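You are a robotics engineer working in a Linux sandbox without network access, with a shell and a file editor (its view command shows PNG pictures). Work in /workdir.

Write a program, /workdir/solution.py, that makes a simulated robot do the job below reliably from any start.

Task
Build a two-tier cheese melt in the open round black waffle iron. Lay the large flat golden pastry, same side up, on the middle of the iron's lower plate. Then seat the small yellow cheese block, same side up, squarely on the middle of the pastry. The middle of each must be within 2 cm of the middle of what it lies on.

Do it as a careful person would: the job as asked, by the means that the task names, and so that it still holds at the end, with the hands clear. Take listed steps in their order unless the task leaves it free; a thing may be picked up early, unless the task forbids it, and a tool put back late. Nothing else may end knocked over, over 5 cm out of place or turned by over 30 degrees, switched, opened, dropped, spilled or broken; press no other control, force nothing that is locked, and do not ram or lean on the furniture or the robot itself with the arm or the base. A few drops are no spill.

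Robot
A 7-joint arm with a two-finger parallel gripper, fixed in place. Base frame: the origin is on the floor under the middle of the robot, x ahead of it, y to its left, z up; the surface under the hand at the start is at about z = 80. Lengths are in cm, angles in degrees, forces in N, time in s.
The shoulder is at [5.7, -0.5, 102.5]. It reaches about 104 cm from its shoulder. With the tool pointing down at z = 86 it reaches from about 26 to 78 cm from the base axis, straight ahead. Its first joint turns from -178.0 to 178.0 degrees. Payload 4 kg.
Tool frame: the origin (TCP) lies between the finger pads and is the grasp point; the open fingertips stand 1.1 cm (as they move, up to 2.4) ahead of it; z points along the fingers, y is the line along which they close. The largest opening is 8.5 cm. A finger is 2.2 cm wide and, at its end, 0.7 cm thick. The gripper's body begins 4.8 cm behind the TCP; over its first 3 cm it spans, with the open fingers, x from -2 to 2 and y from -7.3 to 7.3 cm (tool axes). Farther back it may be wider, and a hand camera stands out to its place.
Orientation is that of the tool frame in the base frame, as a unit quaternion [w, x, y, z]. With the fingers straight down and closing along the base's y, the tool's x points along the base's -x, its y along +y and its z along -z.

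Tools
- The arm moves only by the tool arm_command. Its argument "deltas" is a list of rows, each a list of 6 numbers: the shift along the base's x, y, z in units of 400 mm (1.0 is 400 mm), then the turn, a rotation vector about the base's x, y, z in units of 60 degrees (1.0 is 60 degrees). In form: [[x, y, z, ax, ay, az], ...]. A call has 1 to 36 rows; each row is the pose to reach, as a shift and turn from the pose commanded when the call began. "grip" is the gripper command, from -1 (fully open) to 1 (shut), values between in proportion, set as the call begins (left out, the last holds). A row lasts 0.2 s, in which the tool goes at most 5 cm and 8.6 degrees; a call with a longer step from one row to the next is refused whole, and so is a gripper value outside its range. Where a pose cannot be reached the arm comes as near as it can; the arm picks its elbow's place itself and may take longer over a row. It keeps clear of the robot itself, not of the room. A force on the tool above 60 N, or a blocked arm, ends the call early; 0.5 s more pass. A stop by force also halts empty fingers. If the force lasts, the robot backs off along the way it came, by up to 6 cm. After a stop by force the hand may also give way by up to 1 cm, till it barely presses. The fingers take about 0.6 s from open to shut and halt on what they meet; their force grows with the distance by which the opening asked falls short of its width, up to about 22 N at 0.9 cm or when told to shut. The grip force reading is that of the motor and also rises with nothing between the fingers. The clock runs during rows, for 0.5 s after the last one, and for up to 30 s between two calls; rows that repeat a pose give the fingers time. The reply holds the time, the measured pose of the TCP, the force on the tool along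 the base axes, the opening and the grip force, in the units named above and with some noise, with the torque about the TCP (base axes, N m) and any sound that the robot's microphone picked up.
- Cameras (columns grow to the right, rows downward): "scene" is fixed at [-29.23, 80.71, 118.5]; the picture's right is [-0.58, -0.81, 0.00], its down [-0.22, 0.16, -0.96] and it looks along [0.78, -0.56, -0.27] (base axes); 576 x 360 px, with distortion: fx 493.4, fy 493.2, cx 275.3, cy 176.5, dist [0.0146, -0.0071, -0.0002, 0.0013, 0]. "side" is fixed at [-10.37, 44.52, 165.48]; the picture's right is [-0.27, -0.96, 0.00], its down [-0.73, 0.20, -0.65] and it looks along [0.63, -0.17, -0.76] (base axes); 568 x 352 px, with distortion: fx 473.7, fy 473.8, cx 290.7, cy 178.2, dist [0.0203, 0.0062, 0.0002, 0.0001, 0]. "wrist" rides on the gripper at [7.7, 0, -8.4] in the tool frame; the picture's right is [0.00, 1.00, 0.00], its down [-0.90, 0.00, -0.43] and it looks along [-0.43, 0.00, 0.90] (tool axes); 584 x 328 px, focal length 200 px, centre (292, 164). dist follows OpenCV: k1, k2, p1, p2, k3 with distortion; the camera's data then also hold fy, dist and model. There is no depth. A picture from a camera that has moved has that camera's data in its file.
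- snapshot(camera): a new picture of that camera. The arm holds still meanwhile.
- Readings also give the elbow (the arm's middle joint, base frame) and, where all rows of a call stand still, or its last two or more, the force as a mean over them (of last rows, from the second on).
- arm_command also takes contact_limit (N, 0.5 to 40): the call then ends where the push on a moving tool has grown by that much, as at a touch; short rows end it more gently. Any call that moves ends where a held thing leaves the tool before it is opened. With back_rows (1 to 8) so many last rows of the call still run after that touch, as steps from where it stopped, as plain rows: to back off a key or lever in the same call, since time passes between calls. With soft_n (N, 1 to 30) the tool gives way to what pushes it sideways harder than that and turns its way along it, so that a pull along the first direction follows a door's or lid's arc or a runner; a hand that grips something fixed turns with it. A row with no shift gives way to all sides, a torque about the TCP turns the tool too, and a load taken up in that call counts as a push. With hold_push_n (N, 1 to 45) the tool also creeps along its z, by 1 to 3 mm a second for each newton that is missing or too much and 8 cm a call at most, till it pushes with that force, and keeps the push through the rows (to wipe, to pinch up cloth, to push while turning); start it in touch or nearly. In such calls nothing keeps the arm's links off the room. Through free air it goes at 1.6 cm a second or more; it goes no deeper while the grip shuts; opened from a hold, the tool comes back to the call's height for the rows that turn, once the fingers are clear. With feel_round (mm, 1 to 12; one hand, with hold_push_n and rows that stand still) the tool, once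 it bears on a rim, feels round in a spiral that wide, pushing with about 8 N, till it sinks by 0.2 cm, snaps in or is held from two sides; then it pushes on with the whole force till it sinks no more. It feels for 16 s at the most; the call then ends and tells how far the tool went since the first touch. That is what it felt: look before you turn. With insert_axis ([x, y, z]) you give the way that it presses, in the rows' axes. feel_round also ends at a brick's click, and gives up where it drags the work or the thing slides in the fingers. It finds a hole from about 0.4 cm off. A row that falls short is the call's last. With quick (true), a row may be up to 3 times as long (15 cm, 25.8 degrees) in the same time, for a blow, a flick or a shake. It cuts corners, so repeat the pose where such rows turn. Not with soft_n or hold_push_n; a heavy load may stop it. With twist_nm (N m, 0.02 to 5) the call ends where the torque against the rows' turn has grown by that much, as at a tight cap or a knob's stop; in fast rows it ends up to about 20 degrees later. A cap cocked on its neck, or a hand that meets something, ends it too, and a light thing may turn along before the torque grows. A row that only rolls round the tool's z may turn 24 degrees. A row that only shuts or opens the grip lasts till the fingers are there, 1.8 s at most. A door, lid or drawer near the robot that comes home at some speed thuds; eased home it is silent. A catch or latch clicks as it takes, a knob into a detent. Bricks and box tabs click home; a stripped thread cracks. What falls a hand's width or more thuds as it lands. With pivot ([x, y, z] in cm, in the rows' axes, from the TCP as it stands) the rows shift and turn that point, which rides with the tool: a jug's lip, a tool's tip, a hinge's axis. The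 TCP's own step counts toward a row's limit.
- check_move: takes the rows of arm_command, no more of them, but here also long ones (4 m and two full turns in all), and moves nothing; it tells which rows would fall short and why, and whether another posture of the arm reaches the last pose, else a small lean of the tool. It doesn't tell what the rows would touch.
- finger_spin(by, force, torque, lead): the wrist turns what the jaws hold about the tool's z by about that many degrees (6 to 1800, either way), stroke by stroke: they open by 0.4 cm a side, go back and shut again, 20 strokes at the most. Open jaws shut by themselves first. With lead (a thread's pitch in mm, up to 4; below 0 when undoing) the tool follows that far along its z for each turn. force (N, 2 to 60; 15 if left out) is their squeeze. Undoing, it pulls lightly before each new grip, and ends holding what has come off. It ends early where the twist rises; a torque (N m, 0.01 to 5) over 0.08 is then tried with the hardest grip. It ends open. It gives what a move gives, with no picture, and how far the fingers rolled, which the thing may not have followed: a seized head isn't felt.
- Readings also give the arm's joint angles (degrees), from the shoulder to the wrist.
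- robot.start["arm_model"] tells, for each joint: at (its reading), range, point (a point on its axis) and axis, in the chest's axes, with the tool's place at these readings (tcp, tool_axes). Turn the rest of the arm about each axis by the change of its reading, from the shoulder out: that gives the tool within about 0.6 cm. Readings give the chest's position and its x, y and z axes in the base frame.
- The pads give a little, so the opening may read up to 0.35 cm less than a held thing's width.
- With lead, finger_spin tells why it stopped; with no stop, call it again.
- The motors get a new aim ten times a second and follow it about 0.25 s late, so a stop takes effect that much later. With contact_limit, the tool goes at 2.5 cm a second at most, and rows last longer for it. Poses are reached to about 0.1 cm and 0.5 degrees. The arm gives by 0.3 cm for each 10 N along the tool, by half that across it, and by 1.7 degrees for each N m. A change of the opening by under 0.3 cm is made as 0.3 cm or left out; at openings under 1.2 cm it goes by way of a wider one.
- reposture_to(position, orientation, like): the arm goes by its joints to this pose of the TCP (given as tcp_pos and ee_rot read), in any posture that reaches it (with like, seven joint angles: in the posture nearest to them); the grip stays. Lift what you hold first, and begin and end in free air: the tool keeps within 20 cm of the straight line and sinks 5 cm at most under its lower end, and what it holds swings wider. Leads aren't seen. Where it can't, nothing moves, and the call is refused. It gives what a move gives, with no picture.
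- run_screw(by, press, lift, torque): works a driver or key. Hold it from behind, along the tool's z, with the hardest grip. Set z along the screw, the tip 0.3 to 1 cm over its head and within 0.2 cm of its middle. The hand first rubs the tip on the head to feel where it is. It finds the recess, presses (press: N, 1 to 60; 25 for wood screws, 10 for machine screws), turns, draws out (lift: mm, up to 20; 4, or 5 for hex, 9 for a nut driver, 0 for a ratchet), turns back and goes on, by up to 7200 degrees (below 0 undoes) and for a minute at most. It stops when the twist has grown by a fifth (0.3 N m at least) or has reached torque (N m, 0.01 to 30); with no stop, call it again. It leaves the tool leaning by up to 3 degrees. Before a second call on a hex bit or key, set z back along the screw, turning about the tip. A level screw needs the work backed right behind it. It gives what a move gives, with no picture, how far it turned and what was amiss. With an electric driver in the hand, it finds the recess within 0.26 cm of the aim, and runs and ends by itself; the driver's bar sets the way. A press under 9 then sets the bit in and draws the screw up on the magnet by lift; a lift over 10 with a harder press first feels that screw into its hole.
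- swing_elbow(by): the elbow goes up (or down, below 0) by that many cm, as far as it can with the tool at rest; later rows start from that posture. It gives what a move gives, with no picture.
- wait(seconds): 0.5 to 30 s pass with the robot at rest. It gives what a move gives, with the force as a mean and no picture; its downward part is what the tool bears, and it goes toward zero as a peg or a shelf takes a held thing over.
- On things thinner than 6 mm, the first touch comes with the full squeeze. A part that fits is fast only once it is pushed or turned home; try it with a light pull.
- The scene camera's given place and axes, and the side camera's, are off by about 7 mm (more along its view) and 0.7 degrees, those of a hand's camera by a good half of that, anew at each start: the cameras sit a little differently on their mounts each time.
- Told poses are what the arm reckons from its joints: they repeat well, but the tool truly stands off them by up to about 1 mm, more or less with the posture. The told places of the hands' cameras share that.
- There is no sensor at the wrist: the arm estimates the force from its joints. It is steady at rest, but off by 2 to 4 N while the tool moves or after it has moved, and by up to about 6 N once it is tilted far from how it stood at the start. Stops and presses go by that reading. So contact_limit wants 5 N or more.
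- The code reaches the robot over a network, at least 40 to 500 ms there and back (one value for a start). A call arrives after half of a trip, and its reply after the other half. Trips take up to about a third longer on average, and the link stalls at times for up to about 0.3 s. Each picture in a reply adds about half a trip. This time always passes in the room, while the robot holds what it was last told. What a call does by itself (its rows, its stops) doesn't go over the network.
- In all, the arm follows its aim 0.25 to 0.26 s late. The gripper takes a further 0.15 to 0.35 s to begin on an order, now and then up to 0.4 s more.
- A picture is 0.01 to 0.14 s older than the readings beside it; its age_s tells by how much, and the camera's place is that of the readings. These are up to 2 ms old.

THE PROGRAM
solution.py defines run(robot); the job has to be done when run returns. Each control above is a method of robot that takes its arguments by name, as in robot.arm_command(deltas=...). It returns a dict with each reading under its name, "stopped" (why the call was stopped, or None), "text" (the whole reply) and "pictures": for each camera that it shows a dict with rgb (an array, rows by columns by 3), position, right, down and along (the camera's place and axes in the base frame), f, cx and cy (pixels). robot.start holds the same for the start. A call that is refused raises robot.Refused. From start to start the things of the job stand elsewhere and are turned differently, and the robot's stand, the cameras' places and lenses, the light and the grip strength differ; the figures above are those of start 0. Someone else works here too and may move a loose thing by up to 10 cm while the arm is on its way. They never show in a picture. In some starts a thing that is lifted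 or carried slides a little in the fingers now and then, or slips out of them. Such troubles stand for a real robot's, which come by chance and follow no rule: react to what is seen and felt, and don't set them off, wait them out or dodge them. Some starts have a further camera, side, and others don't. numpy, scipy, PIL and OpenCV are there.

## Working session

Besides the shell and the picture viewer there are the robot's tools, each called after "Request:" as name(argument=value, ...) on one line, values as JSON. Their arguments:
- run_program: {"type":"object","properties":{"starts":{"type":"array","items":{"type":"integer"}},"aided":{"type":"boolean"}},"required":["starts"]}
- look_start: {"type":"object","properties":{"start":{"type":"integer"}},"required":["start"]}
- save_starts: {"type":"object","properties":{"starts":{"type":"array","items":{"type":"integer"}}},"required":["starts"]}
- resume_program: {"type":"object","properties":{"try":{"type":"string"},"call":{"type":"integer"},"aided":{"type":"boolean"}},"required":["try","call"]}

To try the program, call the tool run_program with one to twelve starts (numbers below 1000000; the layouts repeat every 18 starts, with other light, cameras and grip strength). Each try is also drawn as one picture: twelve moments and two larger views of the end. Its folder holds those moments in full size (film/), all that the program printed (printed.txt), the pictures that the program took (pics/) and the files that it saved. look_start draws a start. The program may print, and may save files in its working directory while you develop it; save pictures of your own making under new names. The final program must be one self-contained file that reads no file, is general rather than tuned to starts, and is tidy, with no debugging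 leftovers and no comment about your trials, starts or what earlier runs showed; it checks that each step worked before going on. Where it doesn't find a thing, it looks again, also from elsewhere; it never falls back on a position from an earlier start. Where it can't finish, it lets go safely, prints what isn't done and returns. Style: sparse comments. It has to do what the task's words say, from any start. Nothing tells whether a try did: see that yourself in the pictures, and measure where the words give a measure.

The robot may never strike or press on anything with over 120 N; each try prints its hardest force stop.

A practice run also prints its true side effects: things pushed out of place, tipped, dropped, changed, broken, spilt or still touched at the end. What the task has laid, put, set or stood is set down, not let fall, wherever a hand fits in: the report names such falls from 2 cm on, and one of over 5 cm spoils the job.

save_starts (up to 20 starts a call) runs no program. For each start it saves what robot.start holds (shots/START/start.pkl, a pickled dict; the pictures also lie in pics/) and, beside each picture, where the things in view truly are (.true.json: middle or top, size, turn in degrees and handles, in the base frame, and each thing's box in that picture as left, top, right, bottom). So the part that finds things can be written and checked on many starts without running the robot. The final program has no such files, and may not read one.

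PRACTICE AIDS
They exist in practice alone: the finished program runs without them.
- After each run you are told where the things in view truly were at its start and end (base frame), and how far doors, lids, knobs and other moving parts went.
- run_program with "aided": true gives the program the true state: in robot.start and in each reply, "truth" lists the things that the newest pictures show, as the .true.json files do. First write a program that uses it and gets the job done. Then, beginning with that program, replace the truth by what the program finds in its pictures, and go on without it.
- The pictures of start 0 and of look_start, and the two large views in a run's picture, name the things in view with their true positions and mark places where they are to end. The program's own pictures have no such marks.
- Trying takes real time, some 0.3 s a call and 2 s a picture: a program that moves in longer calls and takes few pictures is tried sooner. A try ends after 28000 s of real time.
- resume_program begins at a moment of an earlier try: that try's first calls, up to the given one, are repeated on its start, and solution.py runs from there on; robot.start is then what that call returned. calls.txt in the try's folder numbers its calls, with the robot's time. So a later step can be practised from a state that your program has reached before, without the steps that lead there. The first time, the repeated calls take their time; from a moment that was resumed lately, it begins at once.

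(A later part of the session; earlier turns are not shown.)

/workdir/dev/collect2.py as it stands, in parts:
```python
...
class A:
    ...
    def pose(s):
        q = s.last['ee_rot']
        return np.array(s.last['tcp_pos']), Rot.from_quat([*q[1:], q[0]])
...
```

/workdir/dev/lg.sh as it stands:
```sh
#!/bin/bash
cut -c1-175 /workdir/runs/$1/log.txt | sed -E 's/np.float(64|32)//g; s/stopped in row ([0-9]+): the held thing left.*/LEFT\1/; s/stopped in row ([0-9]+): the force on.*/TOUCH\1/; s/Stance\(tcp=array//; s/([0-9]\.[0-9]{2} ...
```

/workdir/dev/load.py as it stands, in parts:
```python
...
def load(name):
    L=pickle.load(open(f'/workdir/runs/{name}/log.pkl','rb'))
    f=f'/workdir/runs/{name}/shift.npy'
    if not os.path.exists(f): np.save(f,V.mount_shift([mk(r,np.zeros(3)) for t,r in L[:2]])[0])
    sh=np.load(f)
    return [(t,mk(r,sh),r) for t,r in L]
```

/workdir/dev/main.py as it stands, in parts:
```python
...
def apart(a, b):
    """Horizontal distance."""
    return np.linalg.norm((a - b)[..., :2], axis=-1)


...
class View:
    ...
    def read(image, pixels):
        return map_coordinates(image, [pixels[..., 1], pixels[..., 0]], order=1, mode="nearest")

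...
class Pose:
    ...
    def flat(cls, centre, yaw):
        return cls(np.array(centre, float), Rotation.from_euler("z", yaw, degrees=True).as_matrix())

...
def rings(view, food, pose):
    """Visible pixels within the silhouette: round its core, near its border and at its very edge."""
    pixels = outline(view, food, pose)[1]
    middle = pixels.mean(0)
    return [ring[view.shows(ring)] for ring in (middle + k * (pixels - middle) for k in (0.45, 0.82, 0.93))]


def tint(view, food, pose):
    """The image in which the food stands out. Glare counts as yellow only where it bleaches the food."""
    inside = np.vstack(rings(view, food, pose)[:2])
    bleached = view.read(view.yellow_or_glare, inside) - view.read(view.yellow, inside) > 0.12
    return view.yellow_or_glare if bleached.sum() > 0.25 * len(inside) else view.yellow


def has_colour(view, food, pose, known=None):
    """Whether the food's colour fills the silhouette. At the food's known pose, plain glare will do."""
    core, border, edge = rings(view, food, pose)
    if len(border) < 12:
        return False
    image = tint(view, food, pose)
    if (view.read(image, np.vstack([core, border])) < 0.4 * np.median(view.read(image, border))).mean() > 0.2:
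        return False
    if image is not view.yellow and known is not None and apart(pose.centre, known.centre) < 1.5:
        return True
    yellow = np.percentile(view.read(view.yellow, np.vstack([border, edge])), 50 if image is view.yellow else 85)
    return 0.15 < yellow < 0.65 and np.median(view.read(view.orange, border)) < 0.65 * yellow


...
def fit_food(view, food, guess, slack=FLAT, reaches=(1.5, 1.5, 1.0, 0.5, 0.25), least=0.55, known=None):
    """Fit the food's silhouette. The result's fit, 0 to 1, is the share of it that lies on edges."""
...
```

```bash
cd /workdir && n=$(grep -n "spot cheese block \[25.56" runs/057_start5019/log.txt | cut -d: -f1); bash dev/lg.sh 057_start5019 $((n-4)) $((n+28)); python3 - <<'E'
import pickle,cv2,numpy as np
L=pickle.load(open('runs/057_start5019/log.pkl','rb'))
ks=[k for k,(t,r) in enumerate(L) if t in('aim','descend')][3:9]; print(ks)
ims=[]
for k in ks:
    im=L[k][1]['pictures']['wrist']['rgb'][...,::-1].copy(); cv2.putText(im,f'{k} {L[k][0]}',(5,20),0,.7,(0,0,255),2); ims.append(im)
cv2.imwrite('dev/a.png',np.vstack([np.hstack(ims[:3]),np.hstack(ims[3:6])]))
E
```

```text
    spot pastry [58.69 26.56 85.2 ] yaw 2.2 tilt 0 fit 0.97
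    choose_grasp ([25.83, 34.35, 82.5 ]), yaw=(-16.01), lean=0)
travel 63.4 [25.79, 34.33, 93.47] F [-1.1, 2.5, -2.4] o 8.51 0.1 j [58, 19, -2, 105, 0, 56, 104] el [14, 12, 142]  
  pic 13 aim
    spot cheese block [25.56 34.18 81.75] yaw -18.6 tilt 0 fit 0.93
    choose_grasp ([25.56, 34.18, 82.5 ]), yaw=(-18.56), lean=0)
grip 66.5 [25.83, 34.31, 93.49] F [-0.9, 1.7, -2.2] o 6.99 0.1 j [58, 19, -2, 105, 0, 56, 104] el [14, 11, 142]  
descend 70.0 [25.64, 34.2, 87.45] F [-2.6, 1.0, -0.2] o 6.99 0.0 j [59, 24, -2, 111, 1, 45, 100] el [16, 15, 141]  
  pic 14 descend
    spot cheese block None
descend 73.3 [25.49, 34.2, 85.08] F [-1.8, 0.6, 0.4] o 7.03 0.7 j [60, 27, 0, 113, 0, 40, 101] el [16, 16, 140] TOUCH7
descend 75.2 [25.48, 34.3, 85.06] F [-1.1, 0.1, 0.9] o 7.03 0.1 j [60, 27, -1, 113, 0, 40, 101] el [16, 16, 140] TOUCH5
  pic 15 descend
    spot cheese block [25.99 37.05 81.75] yaw 162.8 tilt 0 fit 0.94
    choose_grasp ([25.99, 37.05, 82.5 ]), yaw=(-17.22), lean=0)
travel 77.5 [26.0, 36.85, 93.43] F [-0.3, 1.3, -2.5] o 6.99 0.1 j [60, 22, -2, 101, 2, 58, 100] el [14, 14, 141]  
  pic 16 aim
    spot cheese block [26.15 36.99 81.75] yaw -18.5 tilt 0 fit 0.95
    choose_grasp ([26.15, 36.99, 82.5 ]), yaw=(-18.49), lean=0)
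grip 79.9 [25.98, 36.87, 93.4] F [-0.6, 1.0, -2.1] o 6.99 0.2 j [60, 22, -2, 101, 1, 58, 100] el [14, 14, 141]  
descend 83.4 [26.14, 37.0, 87.45] F [-1.0, 0.3, -1.6] o 6.99 0.0 j [61, 27, -1, 106, 1, 47, 100] el [16, 16, 140]  
  pic 17 descend
    spot cheese block [26.09 37.04 81.75] yaw -17.8 tilt 0 fit 0.94
descend 87.2 [26.09, 37.08, 82.5] F [-2.0, 0.8, 0.6] o 6.99 0.2 j [60, 32, -2, 109, 1, 39, 100] el [18, 19, 138]  
  pic 18 descend
    spot cheese block [26.   37.06 81.75] yaw -17.1 tilt 0 fit 0.95
grip 90.0 [26.1, 37.1, 82.54] F [-1.9, 0.7, 0.7] o 5.32 0.0 j [60, 32, -2, 109, 1, 39, 100] el [18, 19, 138]  
grip 92.0 [26.13, 37.09, 82.58] F [-1.6, 0.6, 0.4] o 4.45 32.1 j [60, 32, -2, 109, 1, 39, 100] el [18, 19, 138]  
steady_grip 93.4 [26.13, 37.09, 82.58] F [-1.6, 0.6, 0.4] o 4.45 32.2 j [60, 32, -2, 109, 1, 39, 100] el [18, 19, 138]  
steady_grip 94.9 [26.13, 37.09, 82.58] F [-1.6, 0.7, 0.4] o 4.45 32.5 j [60, 32, -2, 109, 1, 39, 100] el [18, 19, 138]  
carry 96.3 [26.13, 37.08, 84.04] F [-0.9, 1.8, -2.1] o 4.45 32.1 j [60, 31, -2, 108, 1, 41, 100] el [17, 18, 139]  
  pic 19 check_hold
    spot_held [26.19 37.07 83.27] yaw -17.1 tilt 10 fit 0.96
[13, 14, 15, 16, 17, 18]
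```

View /workdir/dev/a.png

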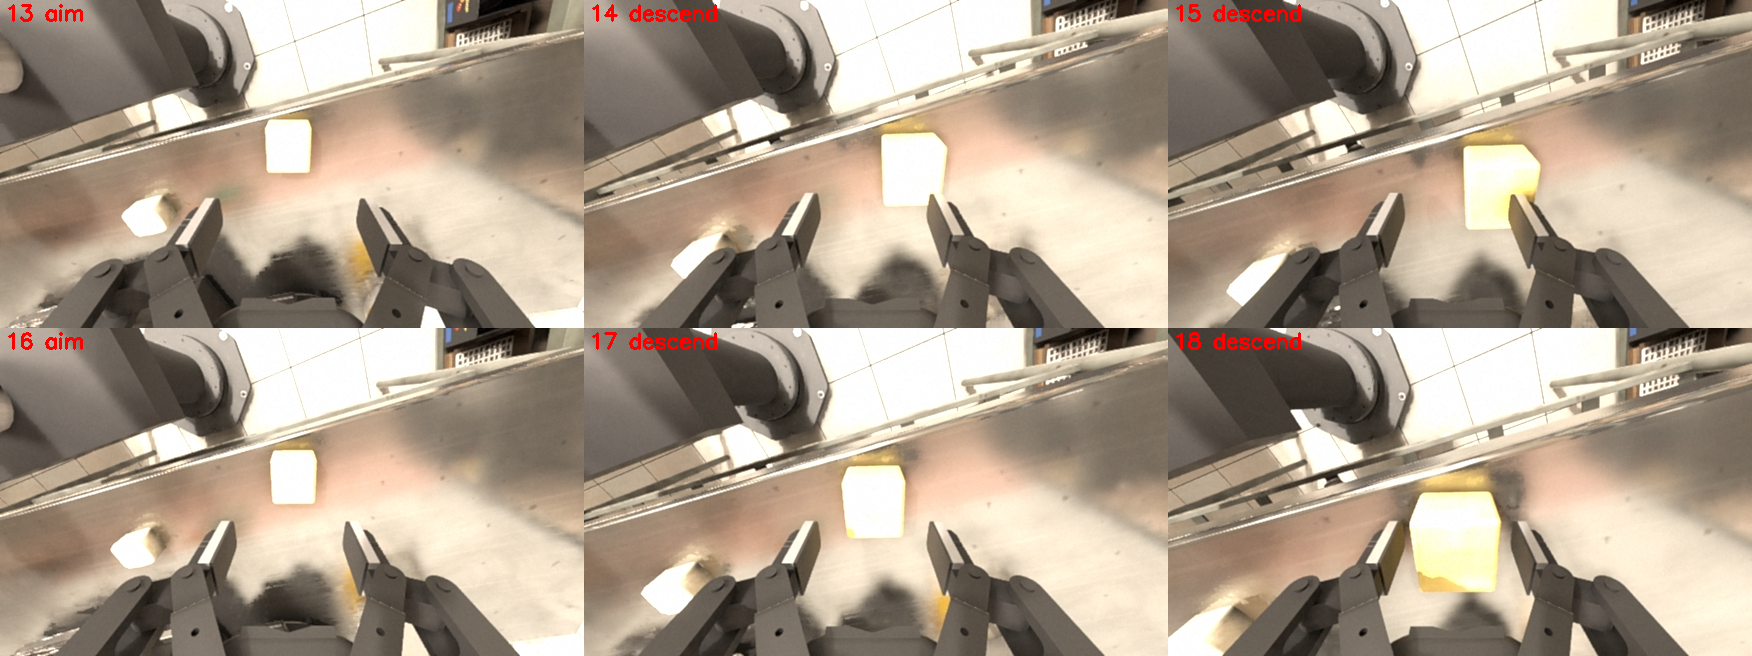

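```bash
cd /workdir/dev && python3 - <<'E'
s=open('main.py').read()
a='''    if (view.read(image, np.vstack([core, border])) < 0.4 * np.median(view.read(image, border))).mean() > 0.2:
        return False
    if image is not view.yellow and known is not None and apart(pose.centre, known.centre) < 1.5:
        return True
'''
b='''    inside = view.read(image, np.vstack([core, border]))
    if (inside < 0.4 * np.median(view.read(image, border))).mean() > 0.2:
        return False
    is_known = known is not None and apart(pose.centre, known.centre) < 1.5
    if is_known and image is not view.yellow and (inside > 0.15).mean() > 0.9:
        return True
'''
assert s.count(a)==1; open('main.py','w').write(s.replace(a,b))
E
cat > q3.py <<'E'
from ev_new import *
L=pickle.load(open('/workdir/runs/057_start5019/log.pkl','rb')); sh=np.array([.24,.18,-.42])
old=V.Pose.flat([25.56,34.18,81.75],-18.6); new=V.Pose.flat([26.05,37.04,81.75],-17.5)
for k in range(13,19):
    v=mk(L[k][1],sh)
    fill=lambda p:(v.read(V.tint(v,V.CHEESE,p),np.vstack(V.rings(v,V.CHEESE,p)[:2]))>.15).mean().round(2)
    print(k,'old place',V.has_colour(v,V.CHEESE,old,old),fill(old),'new place',V.has_colour(v,V.CHEESE,new,new),fill(new),V.fit_food(v,V.CHEESE,new if k>13 else old,known=new if k>13 else old).fit.round(2))
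E
python3 q3.py && python3 ev_new.py | head -8 && awk 'length>120' main.py && cp main.py main_v8.py && cp main.py ../solution.py && md5sum ../solution.py
```

```text
13 old place True 1.0 new place False 0.42 0.91
14 old place False 0.36 new place True 1.0 0.95
15 old place False 0.39 new place True 1.0 0.94
16 old place False 0.41 new place True 1.0 0.95
17 old place False 0.43 new place True 1.0 0.94
18 old place False 0.66 new place True 1.0 0.95
phantoms []
stack missed []
white taken [] [0.04 0.07 0.1  0.11]
44 [None, None]
47 [(array([25.42, 34.27, 81.75]), np.float64(0.93)), None]
49 [(array([25.76, 34.39, 81.75]), np.float64(0.95)), (array([25.76, 34.39, 81.75]), np.float64(0.95))]
52 [(array([25.41, 34.31, 81.75]), np.float64(0.91)), None]
54 [(array([25.76, 34.4 , 81.75]), np.float64(0.95)), (array([25.76, 34.4 , 81.75]), np.float64(0.95))]
bacfdbacf3523d11ccc0889bddaaa0cd  ../solution.py
```

Request:
run_program(starts=[5019,6000,6001,6002,6003,6004,6005,6006,6007,6008,6009,6010])

```text
start 5019: the program ran to its end; ended at 131 s after 77 calls; force stops 0; side effects: none; picture: runs/058_start5019/film.png
truly, at the start (base frame, cm): cheese pastry middle [34.7, 64.3, 81.1], turned -90.0 degrees; waffle iron plate top [58.5, 26.5, 84.1], turned -90.0 degrees; yellow cheese block middle [25.4, 34.2, 81.7], turned 164.0 degrees; white cheese piece middle [30.0, 14.0, 81.5], turned -90.0 degrees; olive tongs arm middle [59.7, 48.5, 88.8], turned to -0.0 degrees (shut 0.0, open 7.0); waffle iron middle [57.9, 26.5, 83.0], turned -90.0 degrees; olives pail middle [61.0, 46.8, 87.5], turned -28.0 degrees; olive tongs middle [61.6, 50.4, 90.7], turned -85.0 degrees; waffle iron lid middle [67.9, 26.5, 95.5], turned to 84.0 degrees (shut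 0.0, open 84.0)
truly, at the end (base frame, cm): cheese pastry middle [58.4, 26.2, 85.2], turned -119.0 degrees; waffle iron plate top [58.5, 26.5, 84.1], turned -90.0 degrees; yellow cheese block middle [58.4, 26.3, 87.9], turned 151.0 degrees; waffle iron lid middle [67.9, 26.5, 95.5], turned to 84.0 degrees (shut 0.0, open 84.0); waffle iron middle [57.9, 26.5, 83.0], turned -90.0 degrees; olive tongs arm middle [59.7, 48.5, 88.8], turned to -0.0 degrees (shut 0.0, open 7.0); olives pail middle [61.0, 46.8, 87.5], turned -28.0 degrees; white cheese piece middle [30.0, 14.0, 81.5], turned -90.0 degrees; olive tongs middle [61.6, 50.4, 90.7], turned -85.0 degrees; party grill middle [56.5, -4.0, 84.6], turned -86.0 degrees; grill tray middle [52.2, -4.1, 82.2], slid to 0.0 (shut 0.0, open 19.0)
truly, parts that move: olive tongs arm turns from 0 (shut) to 7 (open) degrees: -0 at the start, -0 to -0 on the way, -0 at the end; waffle iron lid turns from 0 (shut) to 84 (open) degrees: 84 at the start, 84 to 84 on the way, 84 at the end; grill tray slides from 0 (shut) to 190 (open) mm: 0 at the start, 0 to 0 on the way, 0 at the end; pail handle turns from 0 (shut) to 234 (open) degrees: -0 at the start, -0 to -0 on the way, -0 at the end
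The pastry is in place.
The cheese block is in place.

start 6000: the program ran to its end; ended at 109 s after 79 calls; force stops 0; side effects: none; picture: runs/058_start6000/film.png
truly, at the start (base frame, cm): cheese pastry middle [44.7, 69.2, 81.1], turned -90.0 degrees; waffle iron plate top [63.5, 26.5, 84.1], turned -90.0 degrees; yellow cheese block middle [35.1, 39.7, 81.7], turned 152.0 degrees; white cheese piece middle [35.0, 14.0, 81.5], turned -90.0 degrees
truly, at the end (base frame, cm): cheese pastry middle [63.7, 26.4, 85.2], turned -119.0 degrees; waffle iron plate top [63.5, 26.5, 84.1], turned -90.0 degrees; yellow cheese block middle [63.3, 26.5, 87.9], turned 150.0 degrees; waffle iron lid middle [72.9, 26.5, 95.5], turned to 84.0 degrees (shut 0.0, open 84.0); waffle iron middle [62.9, 26.5, 83.0], turned -90.0 degrees; olive tongs arm middle [64.7, 48.5, 88.8], turned to -0.0 degrees (shut 0.0, open 7.0); white cheese piece middle [35.0, 14.0, 81.5], turned -90.0 degrees; olives pail middle [66.0, 46.8, 87.5], turned -28.0 degrees; olive tongs middle [66.6, 50.4, 90.7], turned -85.0 degrees; party grill middle [61.5, -4.0, 84.6], turned -86.0 degrees; grill tray middle [57.2, -4.1, 82.2], slid to 0.0 (shut 0.0, open 19.0)
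truly, parts that move: olive tongs arm turns from 0 (shut) to 7 (open) degrees: -0 at the start, -0 to -0 on the way, -0 at the end; waffle iron lid turns from 0 (shut) to 84 (open) degrees: 84 at the start, 84 to 84 on the way, 84 at the end; grill tray slides from 0 (shut) to 190 (open) mm: 0 at the start, 0 to 0 on the way, 0 at the end; pail handle turns from 0 (shut) to 234 (open) degrees: -0 at the start, -0 to -0 on the way, -0 at the end
The pastry is in place.
The cheese block is in place.

start 6001: the program ran to its end; ended at 135 s after 86 calls; force stops 0; side effects: none; picture: runs/058_start6001/film.png
truly, at the start (base frame, cm): cheese pastry middle [37.9, 45.1, 81.1], turned -90.0 degrees; waffle iron plate top [58.5, 21.5, 84.1], turned -90.0 degrees; yellow cheese block middle [26.1, 25.8, 81.7], turned -138.0 degrees; white cheese piece middle [30.0, 9.0, 81.5], turned -90.0 degrees
truly, at the end (base frame, cm): cheese pastry middle [58.9, 21.6, 85.2], turned 2.0 degrees; waffle iron plate top [58.5, 21.5, 84.1], turned -90.0 degrees; yellow cheese block middle [58.5, 21.5, 87.9], turned -178.0 degrees; waffle iron lid middle [67.9, 21.5, 95.5], turned to 84.0 degrees (shut 0.0, open 84.0); waffle iron middle [57.8, 21.5, 83.0], turned -90.0 degrees; olive tongs arm middle [59.7, 43.5, 88.8], turned to -0.0 degrees (shut 0.0, open 7.0); white cheese piece middle [30.0, 9.0, 81.5], turned -90.0 degrees; olives pail middle [61.0, 41.8, 87.5], turned -28.0 degrees; olive tongs middle [61.6, 45.4, 90.7], turned -85.0 degrees; party grill middle [56.5, -9.0, 84.6], turned -86.0 degrees; grill tray middle [52.2, -9.0, 82.2], slid to 0.0 (shut 0.0, open 19.0)
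truly, parts that move: olive tongs arm turns from 0 (shut) to 7 (open) degrees: -0 at the start, -0 to -0 on the way, -0 at the end; waffle iron lid turns from 0 (shut) to 84 (open) degrees: 84 at the start, 84 to 84 on the way, 84 at the end; grill tray slides from 0 (shut) to 190 (open) mm: 0 at the start, 0 to 0 on the way, 0 at the end
The pastry is in place.
The cheese block is in place.

start 6002: the program ran to its end; ended at 91 s after 74 calls; force stops 0; side effects: none; picture: runs/058_start6002/film.png
truly, at the start (base frame, cm): cheese pastry middle [40.4, 61.1, 81.1], turned -90.0 degrees; waffle iron plate top [63.5, 26.5, 84.1], turned -90.0 degrees; yellow cheese block middle [40.4, 21.6, 81.7], turned -144.0 degrees; white cheese piece middle [35.0, 14.0, 81.5], turned -90.0 degrees; olive tongs arm middle [64.7, 48.5, 88.8], turned to -0.0 degrees (shut 0.0, open 7.0); waffle iron middle [62.8, 26.5, 83.0], turned -90.0 degrees; olives pail middle [66.0, 46.8, 87.5], turned -28.0 degrees; olive tongs middle [66.6, 50.4, 90.7], turned -85.0 degrees; waffle iron lid middle [72.9, 26.5, 95.5], turned to 84.0 degrees (shut 0.0, open 84.0)
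truly, at the end (base frame, cm): cheese pastry middle [63.8, 26.6, 85.2], turned 0.0 degrees; waffle iron plate top [63.5, 26.5, 84.1], turned -90.0 degrees; yellow cheese block middle [63.6, 26.7, 87.9], turned -88.0 degrees; waffle iron lid middle [72.9, 26.5, 95.5], turned to 84.0 degrees (shut 0.0, open 84.0); waffle iron middle [62.8, 26.5, 83.0], turned -90.0 degrees; olive tongs arm middle [64.7, 48.5, 88.8], turned to -0.0 degrees (shut 0.0, open 7.0); olives pail middle [66.0, 46.8, 87.5], turned -28.0 degrees; white cheese piece middle [35.0, 14.0, 81.5], turned -90.0 degrees; olive tongs middle [66.6, 50.4, 90.7], turned -85.0 degrees; party grill middle [61.5, -4.0, 84.6], turned -86.0 degrees; grill tray middle [57.2, -4.0, 82.2], slid to 0.0 (shut 0.0, open 19.0)
truly, parts that move: olive tongs arm turns from 0 (shut) to 7 (open) degrees: -0 at the start, -0 to -0 on the way, -0 at the end; waffle iron lid turns from 0 (shut) to 84 (open) degrees: 84 at the start, 84 to 84 on the way, 84 at the end; grill tray slides from 0 (shut) to 190 (open) mm: 0 at the start, 0 to 0 on the way, 0 at the end
The pastry is in place.
The cheese block is in place.

start 6003: the program ran to its end; ended at 121 s after 80 calls; force stops 0; side effects: none; picture: runs/058_start6003/film.png
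truly, at the start (base frame, cm): cheese pastry middle [36.8, 72.6, 81.1], turned -90.0 degrees; waffle iron plate top [63.5, 26.5, 84.1], turned -90.0 degrees; yellow cheese block middle [34.7, 33.6, 81.7], turned -127.0 degrees; white cheese piece middle [35.0, 14.0, 81.5], turned -90.0 degrees; olive tongs arm middle [64.7, 48.5, 88.8], turned to -0.0 degrees (shut 0.0, open 7.0)
truly, at the end (base frame, cm): cheese pastry middle [63.6, 26.3, 85.2], turned -120.0 degrees; waffle iron plate top [63.5, 26.5, 84.1], turned -90.0 degrees; yellow cheese block middle [63.5, 26.6, 87.9], turned -122.0 degrees; waffle iron lid middle [72.9, 26.5, 95.5], turned to 84.0 degrees (shut 0.0, open 84.0); waffle iron middle [62.9, 26.5, 83.0], turned -90.0 degrees; olive tongs arm middle [64.7, 48.5, 88.8], turned to -0.0 degrees (shut 0.0, open 7.0); olives pail middle [66.0, 46.8, 87.5], turned -28.0 degrees; white cheese piece middle [35.0, 14.0, 81.5], turned -90.0 degrees; olive tongs middle [66.6, 50.4, 90.7], turned -85.0 degrees; party grill middle [61.5, -4.0, 84.6], turned -86.0 degrees; grill tray middle [57.2, -4.1, 82.2], slid to 0.0 (shut 0.0, open 19.0)
truly, parts that move: olive tongs arm turns from 0 (shut) to 7 (open) degrees: -0 at the start, -0 to -0 on the way, -0 at the end; waffle iron lid turns from 0 (shut) to 84 (open) degrees: 84 at the start, 84 to 84 on the way, 84 at the end; grill tray slides from 0 (shut) to 190 (open) mm: 0 at the start, 0 to 0 on the way, 0 at the end; pail handle turns from 0 (shut) to 234 (open) degrees: -0 at the start, -0 to -0 on the way, -0 at the end
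The pastry is in place.
The cheese block is in place.

start 6004: the program ran to its end; ended at 102 s after 75 calls; force stops 0; side effects: none; picture: runs/058_start6004/film.png
truly, at the start (base frame, cm): cheese pastry middle [52.2, 61.6, 81.1], turned -90.0 degrees; waffle iron plate top [63.5, 21.5, 84.1], turned -90.0 degrees; yellow cheese block middle [34.4, 28.0, 81.7], turned -97.0 degrees; white cheese piece middle [35.0, 9.0, 81.5], turned -90.0 degrees; waffle iron lid middle [72.9, 21.5, 95.5], turned to 84.0 degrees (shut 0.0, open 84.0); party grill middle [61.5, -9.0, 84.6], turned -86.0 degrees; grill tray middle [57.2, -9.1, 82.2], slid to 0.0 (shut 0.0, open 19.0); waffle iron middle [62.9, 21.5, 83.0], turned -90.0 degrees
truly, at the end (base frame, cm): cheese pastry middle [63.6, 21.6, 85.2], turned -119.0 degrees; waffle iron plate top [63.5, 21.5, 84.1], turned -90.0 degrees; yellow cheese block middle [63.5, 21.6, 87.9], turned -120.0 degrees; waffle iron lid middle [72.9, 21.5, 95.5], turned to 84.0 degrees (shut 0.0, open 84.0); waffle iron middle [62.9, 21.5, 83.0], turned -90.0 degrees; olive tongs arm middle [65.2, 41.8, 88.4], turned to -0.0 degrees (shut 0.0, open 7.0); olives pail middle [66.3, 41.0, 87.5], turned -28.0 degrees; olive tongs middle [67.1, 43.7, 90.2], turned -90.0 degrees; white cheese piece middle [35.0, 9.0, 81.5], turned -90.0 degrees; party grill middle [61.5, -9.0, 84.6], turned -86.0 degrees; grill tray middle [57.2, -9.1, 82.2], slid to 0.0 (shut 0.0, open 19.0)
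truly, parts that move: waffle iron lid turns from 0 (shut) to 84 (open) degrees: 84 at the start, 84 to 84 on the way, 84 at the end; grill tray slides from 0 (shut) to 190 (open) mm: 0 at the start, 0 to 0 on the way, 0 at the end; olive tongs arm turns from 0 (shut) to 7 (open) degrees: -0 at the start, -0 to -0 on the way, -0 at the end
The pastry is in place.
The cheese block is in place.

start 6005: the program ran to its end; ended at 92 s after 69 calls; force stops 0; side effects: none; picture: runs/058_start6005/film.png
truly, at the start (base frame, cm): cheese pastry middle [32.7, 43.1, 81.1], turned -90.0 degrees; waffle iron plate top [58.5, 26.5, 84.1], turned -90.0 degrees; yellow cheese block middle [35.1, 31.5, 81.7], turned 132.0 degrees
truly, at the end (base frame, cm): cheese pastry middle [58.0, 26.6, 85.2], turned 1.0 degrees; waffle iron plate top [58.5, 26.5, 84.1], turned -90.0 degrees; yellow cheese block middle [57.7, 26.5, 87.9], turned -178.0 degrees; waffle iron lid middle [67.9, 26.5, 95.5], turned to 84.0 degrees (shut 0.0, open 84.0); waffle iron middle [57.9, 26.5, 83.0], turned -90.0 degrees; olive tongs arm middle [59.7, 48.5, 88.8], turned to -0.0 degrees (shut 0.0, open 7.0); olives pail middle [61.0, 46.8, 87.5], turned -28.0 degrees; white cheese piece middle [30.0, 14.0, 81.5], turned -90.0 degrees; olive tongs middle [61.6, 50.4, 90.7], turned -85.0 degrees; party grill middle [56.5, -4.0, 84.6], turned -86.0 degrees; grill tray middle [52.2, -4.1, 82.2], slid to 0.0 (shut 0.0, open 19.0)
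truly, parts that move: olive tongs arm turns from 0 (shut) to 7 (open) degrees: -0 at the start, -0 to -0 on the way, -0 at the end; waffle iron lid turns from 0 (shut) to 84 (open) degrees: 84 at the start, 84 to 84 on the way, 84 at the end; grill tray slides from 0 (shut) to 190 (open) mm: 0 at the start, 0 to 0 on the way, 0 at the end
The pastry is in place.
The cheese block is in place.

start 6006: the program ran to its end; ended at 133 s after 102 calls; force stops 0; side effects: none; picture: runs/058_start6006/film.png
truly, at the start (base frame, cm): cheese pastry middle [45.4, 74.8, 81.1], turned -90.0 degrees; waffle iron plate top [63.5, 31.5, 84.1], turned -90.0 degrees; yellow cheese block middle [35.6, 41.7, 81.7], turned 145.0 degrees
truly, at the end (base frame, cm): cheese pastry middle [63.5, 31.3, 85.2], turned -120.0 degrees; waffle iron plate top [63.5, 31.5, 84.1], turned -90.0 degrees; yellow cheese block middle [63.5, 31.4, 87.9], turned 149.0 degrees; waffle iron lid middle [72.9, 31.5, 95.5], turned to 84.0 degrees (shut 0.0, open 84.0); waffle iron middle [62.9, 31.5, 83.0], turned -90.0 degrees; olive tongs arm middle [64.7, 53.5, 88.8], turned to -0.0 degrees (shut 0.0, open 7.0); olives pail middle [66.0, 51.8, 87.5], turned -28.0 degrees; white cheese piece middle [35.0, 19.0, 81.5], turned -90.0 degrees; olive tongs middle [66.6, 55.4, 90.7], turned -85.0 degrees; party grill middle [61.5, 1.0, 84.6], turned -86.0 degrees; grill tray middle [57.2, 0.9, 82.2], slid to 0.0 (shut 0.0, open 19.0)
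truly, parts that move: waffle iron lid turns from 0 (shut) to 84 (open) degrees: 84 at the start, 84 to 84 on the way, 84 at the end; olive tongs arm turns from 0 (shut) to 7 (open) degrees: -0 at the start, -0 to -0 on the way, -0 at the end; grill tray slides from 0 (shut) to 190 (open) mm: 0 at the start, 0 to 0 on the way, 0 at the end; pail handle turns from 0 (shut) to 234 (open) degrees: -0 at the start, -0 to -0 on the way, -0 at the end; tongs arm turns from 0 (shut) to 15 (open) degrees: -0 at the start, -0 to -0 on the way, -0 at the end
Picking up again: the pastry slipped out of the fingers.
The pastry is in place.
The cheese block is in place.

start 6007: the program ran to its end; ended at 99 s after 68 calls; force stops 0; side effects: none; picture: runs/058_start6007/film.png
truly, at the start (base frame, cm): cheese pastry middle [30.6, 69.4, 81.1], turned -90.0 degrees; waffle iron plate top [58.5, 26.5, 84.1], turned -90.0 degrees; yellow cheese block middle [31.8, 33.1, 81.7], turned -34.0 degrees; waffle iron lid middle [67.9, 26.5, 95.5], turned to 84.0 degrees (shut 0.0, open 84.0); white cheese piece middle [30.0, 14.0, 81.5], turned -90.0 degrees; waffle iron middle [57.9, 26.5, 83.0], turned -90.0 degrees; olive tongs arm middle [59.7, 48.5, 88.8], turned to -0.0 degrees (shut 0.0, open 7.0); olives pail middle [61.0, 46.8, 87.5], turned -28.0 degrees; olive tongs middle [61.6, 50.4, 90.7], turned -85.0 degrees; party grill middle [56.5, -4.0, 84.6], turned -86.0 degrees; grill tray middle [52.2, -4.1, 82.2], slid to 0.0 (shut 0.0, open 19.0)
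truly, at the end (base frame, cm): cheese pastry middle [58.6, 26.2, 85.2], turned -120.0 degrees; waffle iron plate top [58.5, 26.5, 84.1], turned -90.0 degrees; yellow cheese block middle [58.4, 26.2, 87.9], turned -32.0 degrees; waffle iron lid middle [67.9, 26.5, 95.5], turned to 84.0 degrees (shut 0.0, open 84.0); waffle iron middle [57.9, 26.5, 83.0], turned -90.0 degrees; olive tongs arm middle [59.7, 48.5, 88.8], turned to -0.0 degrees (shut 0.0, open 7.0); olives pail middle [61.0, 46.8, 87.5], turned -28.0 degrees; white cheese piece middle [30.0, 14.0, 81.5], turned -90.0 degrees; olive tongs middle [61.6, 50.4, 90.7], turned -85.0 degrees; party grill middle [56.5, -4.0, 84.6], turned -86.0 degrees; grill tray middle [52.2, -4.1, 82.2], slid to 0.0 (shut 0.0, open 19.0)
truly, parts that move: waffle iron lid turns from 0 (shut) to 84 (open) degrees: 84 at the start, 84 to 84 on the way, 84 at the end; olive tongs arm turns from 0 (shut) to 7 (open) degrees: -0 at the start, -0 to -0 on the way, -0 at the end; grill tray slides from 0 (shut) to 190 (open) mm: 0 at the start, 0 to 0 on the way, 0 at the end; pail handle turns from 0 (shut) to 234 (open) degrees: -0 at the start, -0 to -0 on the way, -0 at the end
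The pastry is in place.
The cheese block is in place.

start 6008: the program ran to its end; ended at 100 s after 75 calls; force stops 0; side effects: none; picture: runs/058_start6008/film.png
truly, at the start (base frame, cm): cheese pastry middle [39.8, 69.9, 81.1], turned -90.0 degrees; waffle iron plate top [58.5, 26.5, 84.1], turned -90.0 degrees; yellow cheese block middle [27.9, 35.3, 81.7], turned -60.0 degrees; party grill middle [56.5, -4.0, 84.6], turned -86.0 degrees; grill tray middle [52.2, -4.1, 82.2], slid to 0.0 (shut 0.0, open 19.0); white cheese piece middle [30.0, 14.0, 81.5], turned -90.0 degrees; waffle iron lid middle [67.9, 26.5, 95.5], turned to 84.0 degrees (shut 0.0, open 84.0); waffle iron middle [57.9, 26.5, 83.0], turned -90.0 degrees
truly, at the end (base frame, cm): cheese pastry middle [58.7, 26.4, 85.2], turned -119.0 degrees; waffle iron plate top [58.5, 26.5, 84.1], turned -90.0 degrees; yellow cheese block middle [58.4, 26.3, 87.9], turned -31.0 degrees; waffle iron lid middle [67.9, 26.5, 95.5], turned to 84.0 degrees (shut 0.0, open 84.0); waffle iron middle [57.9, 26.5, 83.0], turned -90.0 degrees; olive tongs arm middle [59.7, 48.5, 88.8], turned to -0.0 degrees (shut 0.0, open 7.0); olives pail middle [61.0, 46.8, 87.5], turned -28.0 degrees; white cheese piece middle [30.0, 14.0, 81.5], turned -90.0 degrees; olive tongs middle [61.6, 50.4, 90.7], turned -85.0 degrees; party grill middle [56.5, -4.0, 84.6], turned -86.0 degrees; grill tray middle [52.2, -4.1, 82.2], slid to 0.0 (shut 0.0, open 19.0)
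truly, parts that move: grill tray slides from 0 (shut) to 190 (open) mm: 0 at the start, 0 to 0 on the way, 0 at the end; waffle iron lid turns from 0 (shut) to 84 (open) degrees: 84 at the start, 84 to 84 on the way, 84 at the end; olive tongs arm turns from 0 (shut) to 7 (open) degrees: -0 at the start, -0 to -0 on the way, -0 at the end; pail handle turns from 0 (shut) to 234 (open) degrees: -0 at the start, -0 to -0 on the way, -0 at the end
The pastry is in place.
The cheese block is in place.

start 6009: the program ran to its end; ended at 97 s after 75 calls; force stops 0; side effects: none; picture: runs/058_start6009/film.png
truly, at the start (base frame, cm): cheese pastry middle [34.7, 64.3, 81.1], turned -90.0 degrees; waffle iron plate top [58.5, 26.5, 84.1], turned -90.0 degrees; yellow cheese block middle [25.4, 34.2, 81.7], turned 164.0 degrees; waffle iron lid middle [67.9, 26.5, 95.5], turned to 84.0 degrees (shut 0.0, open 84.0); waffle iron middle [57.9, 26.5, 83.0], turned -90.0 degrees; olive tongs arm middle [59.7, 48.5, 88.8], turned to -0.0 degrees (shut 0.0, open 7.0); olives pail middle [61.0, 46.8, 87.5], turned -28.0 degrees; olive tongs middle [61.6, 50.4, 90.7], turned -85.0 degrees; white cheese piece middle [30.0, 14.0, 81.5], turned -90.0 degrees; party grill middle [56.5, -4.0, 84.6], turned -86.0 degrees; grill tray middle [52.2, -4.1, 82.2], slid to 0.0 (shut 0.0, open 19.0)
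truly, at the end (base frame, cm): cheese pastry middle [58.5, 26.4, 85.2], turned -119.0 degrees; waffle iron plate top [58.5, 26.5, 84.1], turned -90.0 degrees; yellow cheese block middle [58.3, 26.4, 87.9], turned 149.0 degrees; waffle iron lid middle [67.9, 26.5, 95.5], turned to 84.0 degrees (shut 0.0, open 84.0); waffle iron middle [57.9, 26.5, 83.0], turned -90.0 degrees; olive tongs arm middle [59.7, 48.5, 88.8], turned to -0.0 degrees (shut 0.0, open 7.0); olives pail middle [61.0, 46.8, 87.5], turned -28.0 degrees; white cheese piece middle [30.0, 14.0, 81.5], turned -90.0 degrees; olive tongs middle [61.6, 50.4, 90.7], turned -85.0 degrees; party grill middle [56.5, -4.0, 84.6], turned -86.0 degrees; grill tray middle [52.2, -4.1, 82.2], slid to 0.0 (shut 0.0, open 19.0)
truly, parts that move: waffle iron lid turns from 0 (shut) to 84 (open) degrees: 84 at the start, 84 to 84 on the way, 84 at the end; olive tongs arm turns from 0 (shut) to 7 (open) degrees: -0 at the start, -0 to -0 on the way, -0 at the end; grill tray slides from 0 (shut) to 190 (open) mm: 0 at the start, 0 to 0 on the way, 0 at the end; pail handle turns from 0 (shut) to 234 (open) degrees: -0 at the start, -0 to -0 on the way, -0 at the end
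The pastry is in place.
The cheese block is in place.

start 6010: the program ran to its end; ended at 98 s after 77 calls; force stops 0; side effects: none; picture: runs/058_start6010/film.png
truly, at the start (base frame, cm): cheese pastry middle [43.0, 50.9, 81.1], turned -90.0 degrees; waffle iron plate top [63.5, 26.5, 84.1], turned -90.0 degrees; yellow cheese block middle [41.9, 16.9, 81.7], turned -56.0 degrees
truly, at the end (base frame, cm): cheese pastry middle [63.7, 26.7, 85.2], turned 0.0 degrees; waffle iron plate top [63.5, 26.5, 84.1], turned -90.0 degrees; yellow cheese block middle [63.5, 26.8, 87.9], turned 0.0 degrees; waffle iron lid middle [72.9, 26.5, 95.5], turned to 84.0 degrees (shut 0.0, open 84.0); waffle iron middle [62.9, 26.5, 83.0], turned -90.0 degrees; olive tongs arm middle [65.1, 47.4, 88.4], turned to -0.0 degrees (shut 0.0, open 7.0); olive tongs middle [66.9, 49.4, 90.2], turned -89.0 degrees; olives pail middle [66.3, 46.7, 87.5], turned -28.0 degrees; white cheese piece middle [35.0, 14.0, 81.5], turned -90.0 degrees; party grill middle [61.5, -4.0, 84.6], turned -86.0 degrees; grill tray middle [57.2, -4.1, 82.2], slid to 0.0 (shut 0.0, open 19.0)
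truly, parts that move: olive tongs arm turns from 0 (shut) to 7 (open) degrees: -0 at the start, -0 to -0 on the way, -0 at the end; waffle iron lid turns from 0 (shut) to 84 (open) degrees: 84 at the start, 84 to 84 on the way, 84 at the end; grill tray slides from 0 (shut) to 190 (open) mm: 0 at the start, 0 to 0 on the way, 0 at the end
The pastry is in place.
The cheese block is in place.
```

Request:
save_starts(starts=[6004,6010])

```text
shots/6004: start.pkl, pics/000_scene.true.json, pics/000_wrist.true.json, pics/000_side.true.json
shots/6010: start.pkl, pics/000_scene.true.json, pics/000_wrist.true.json, pics/000_side.true.json
```

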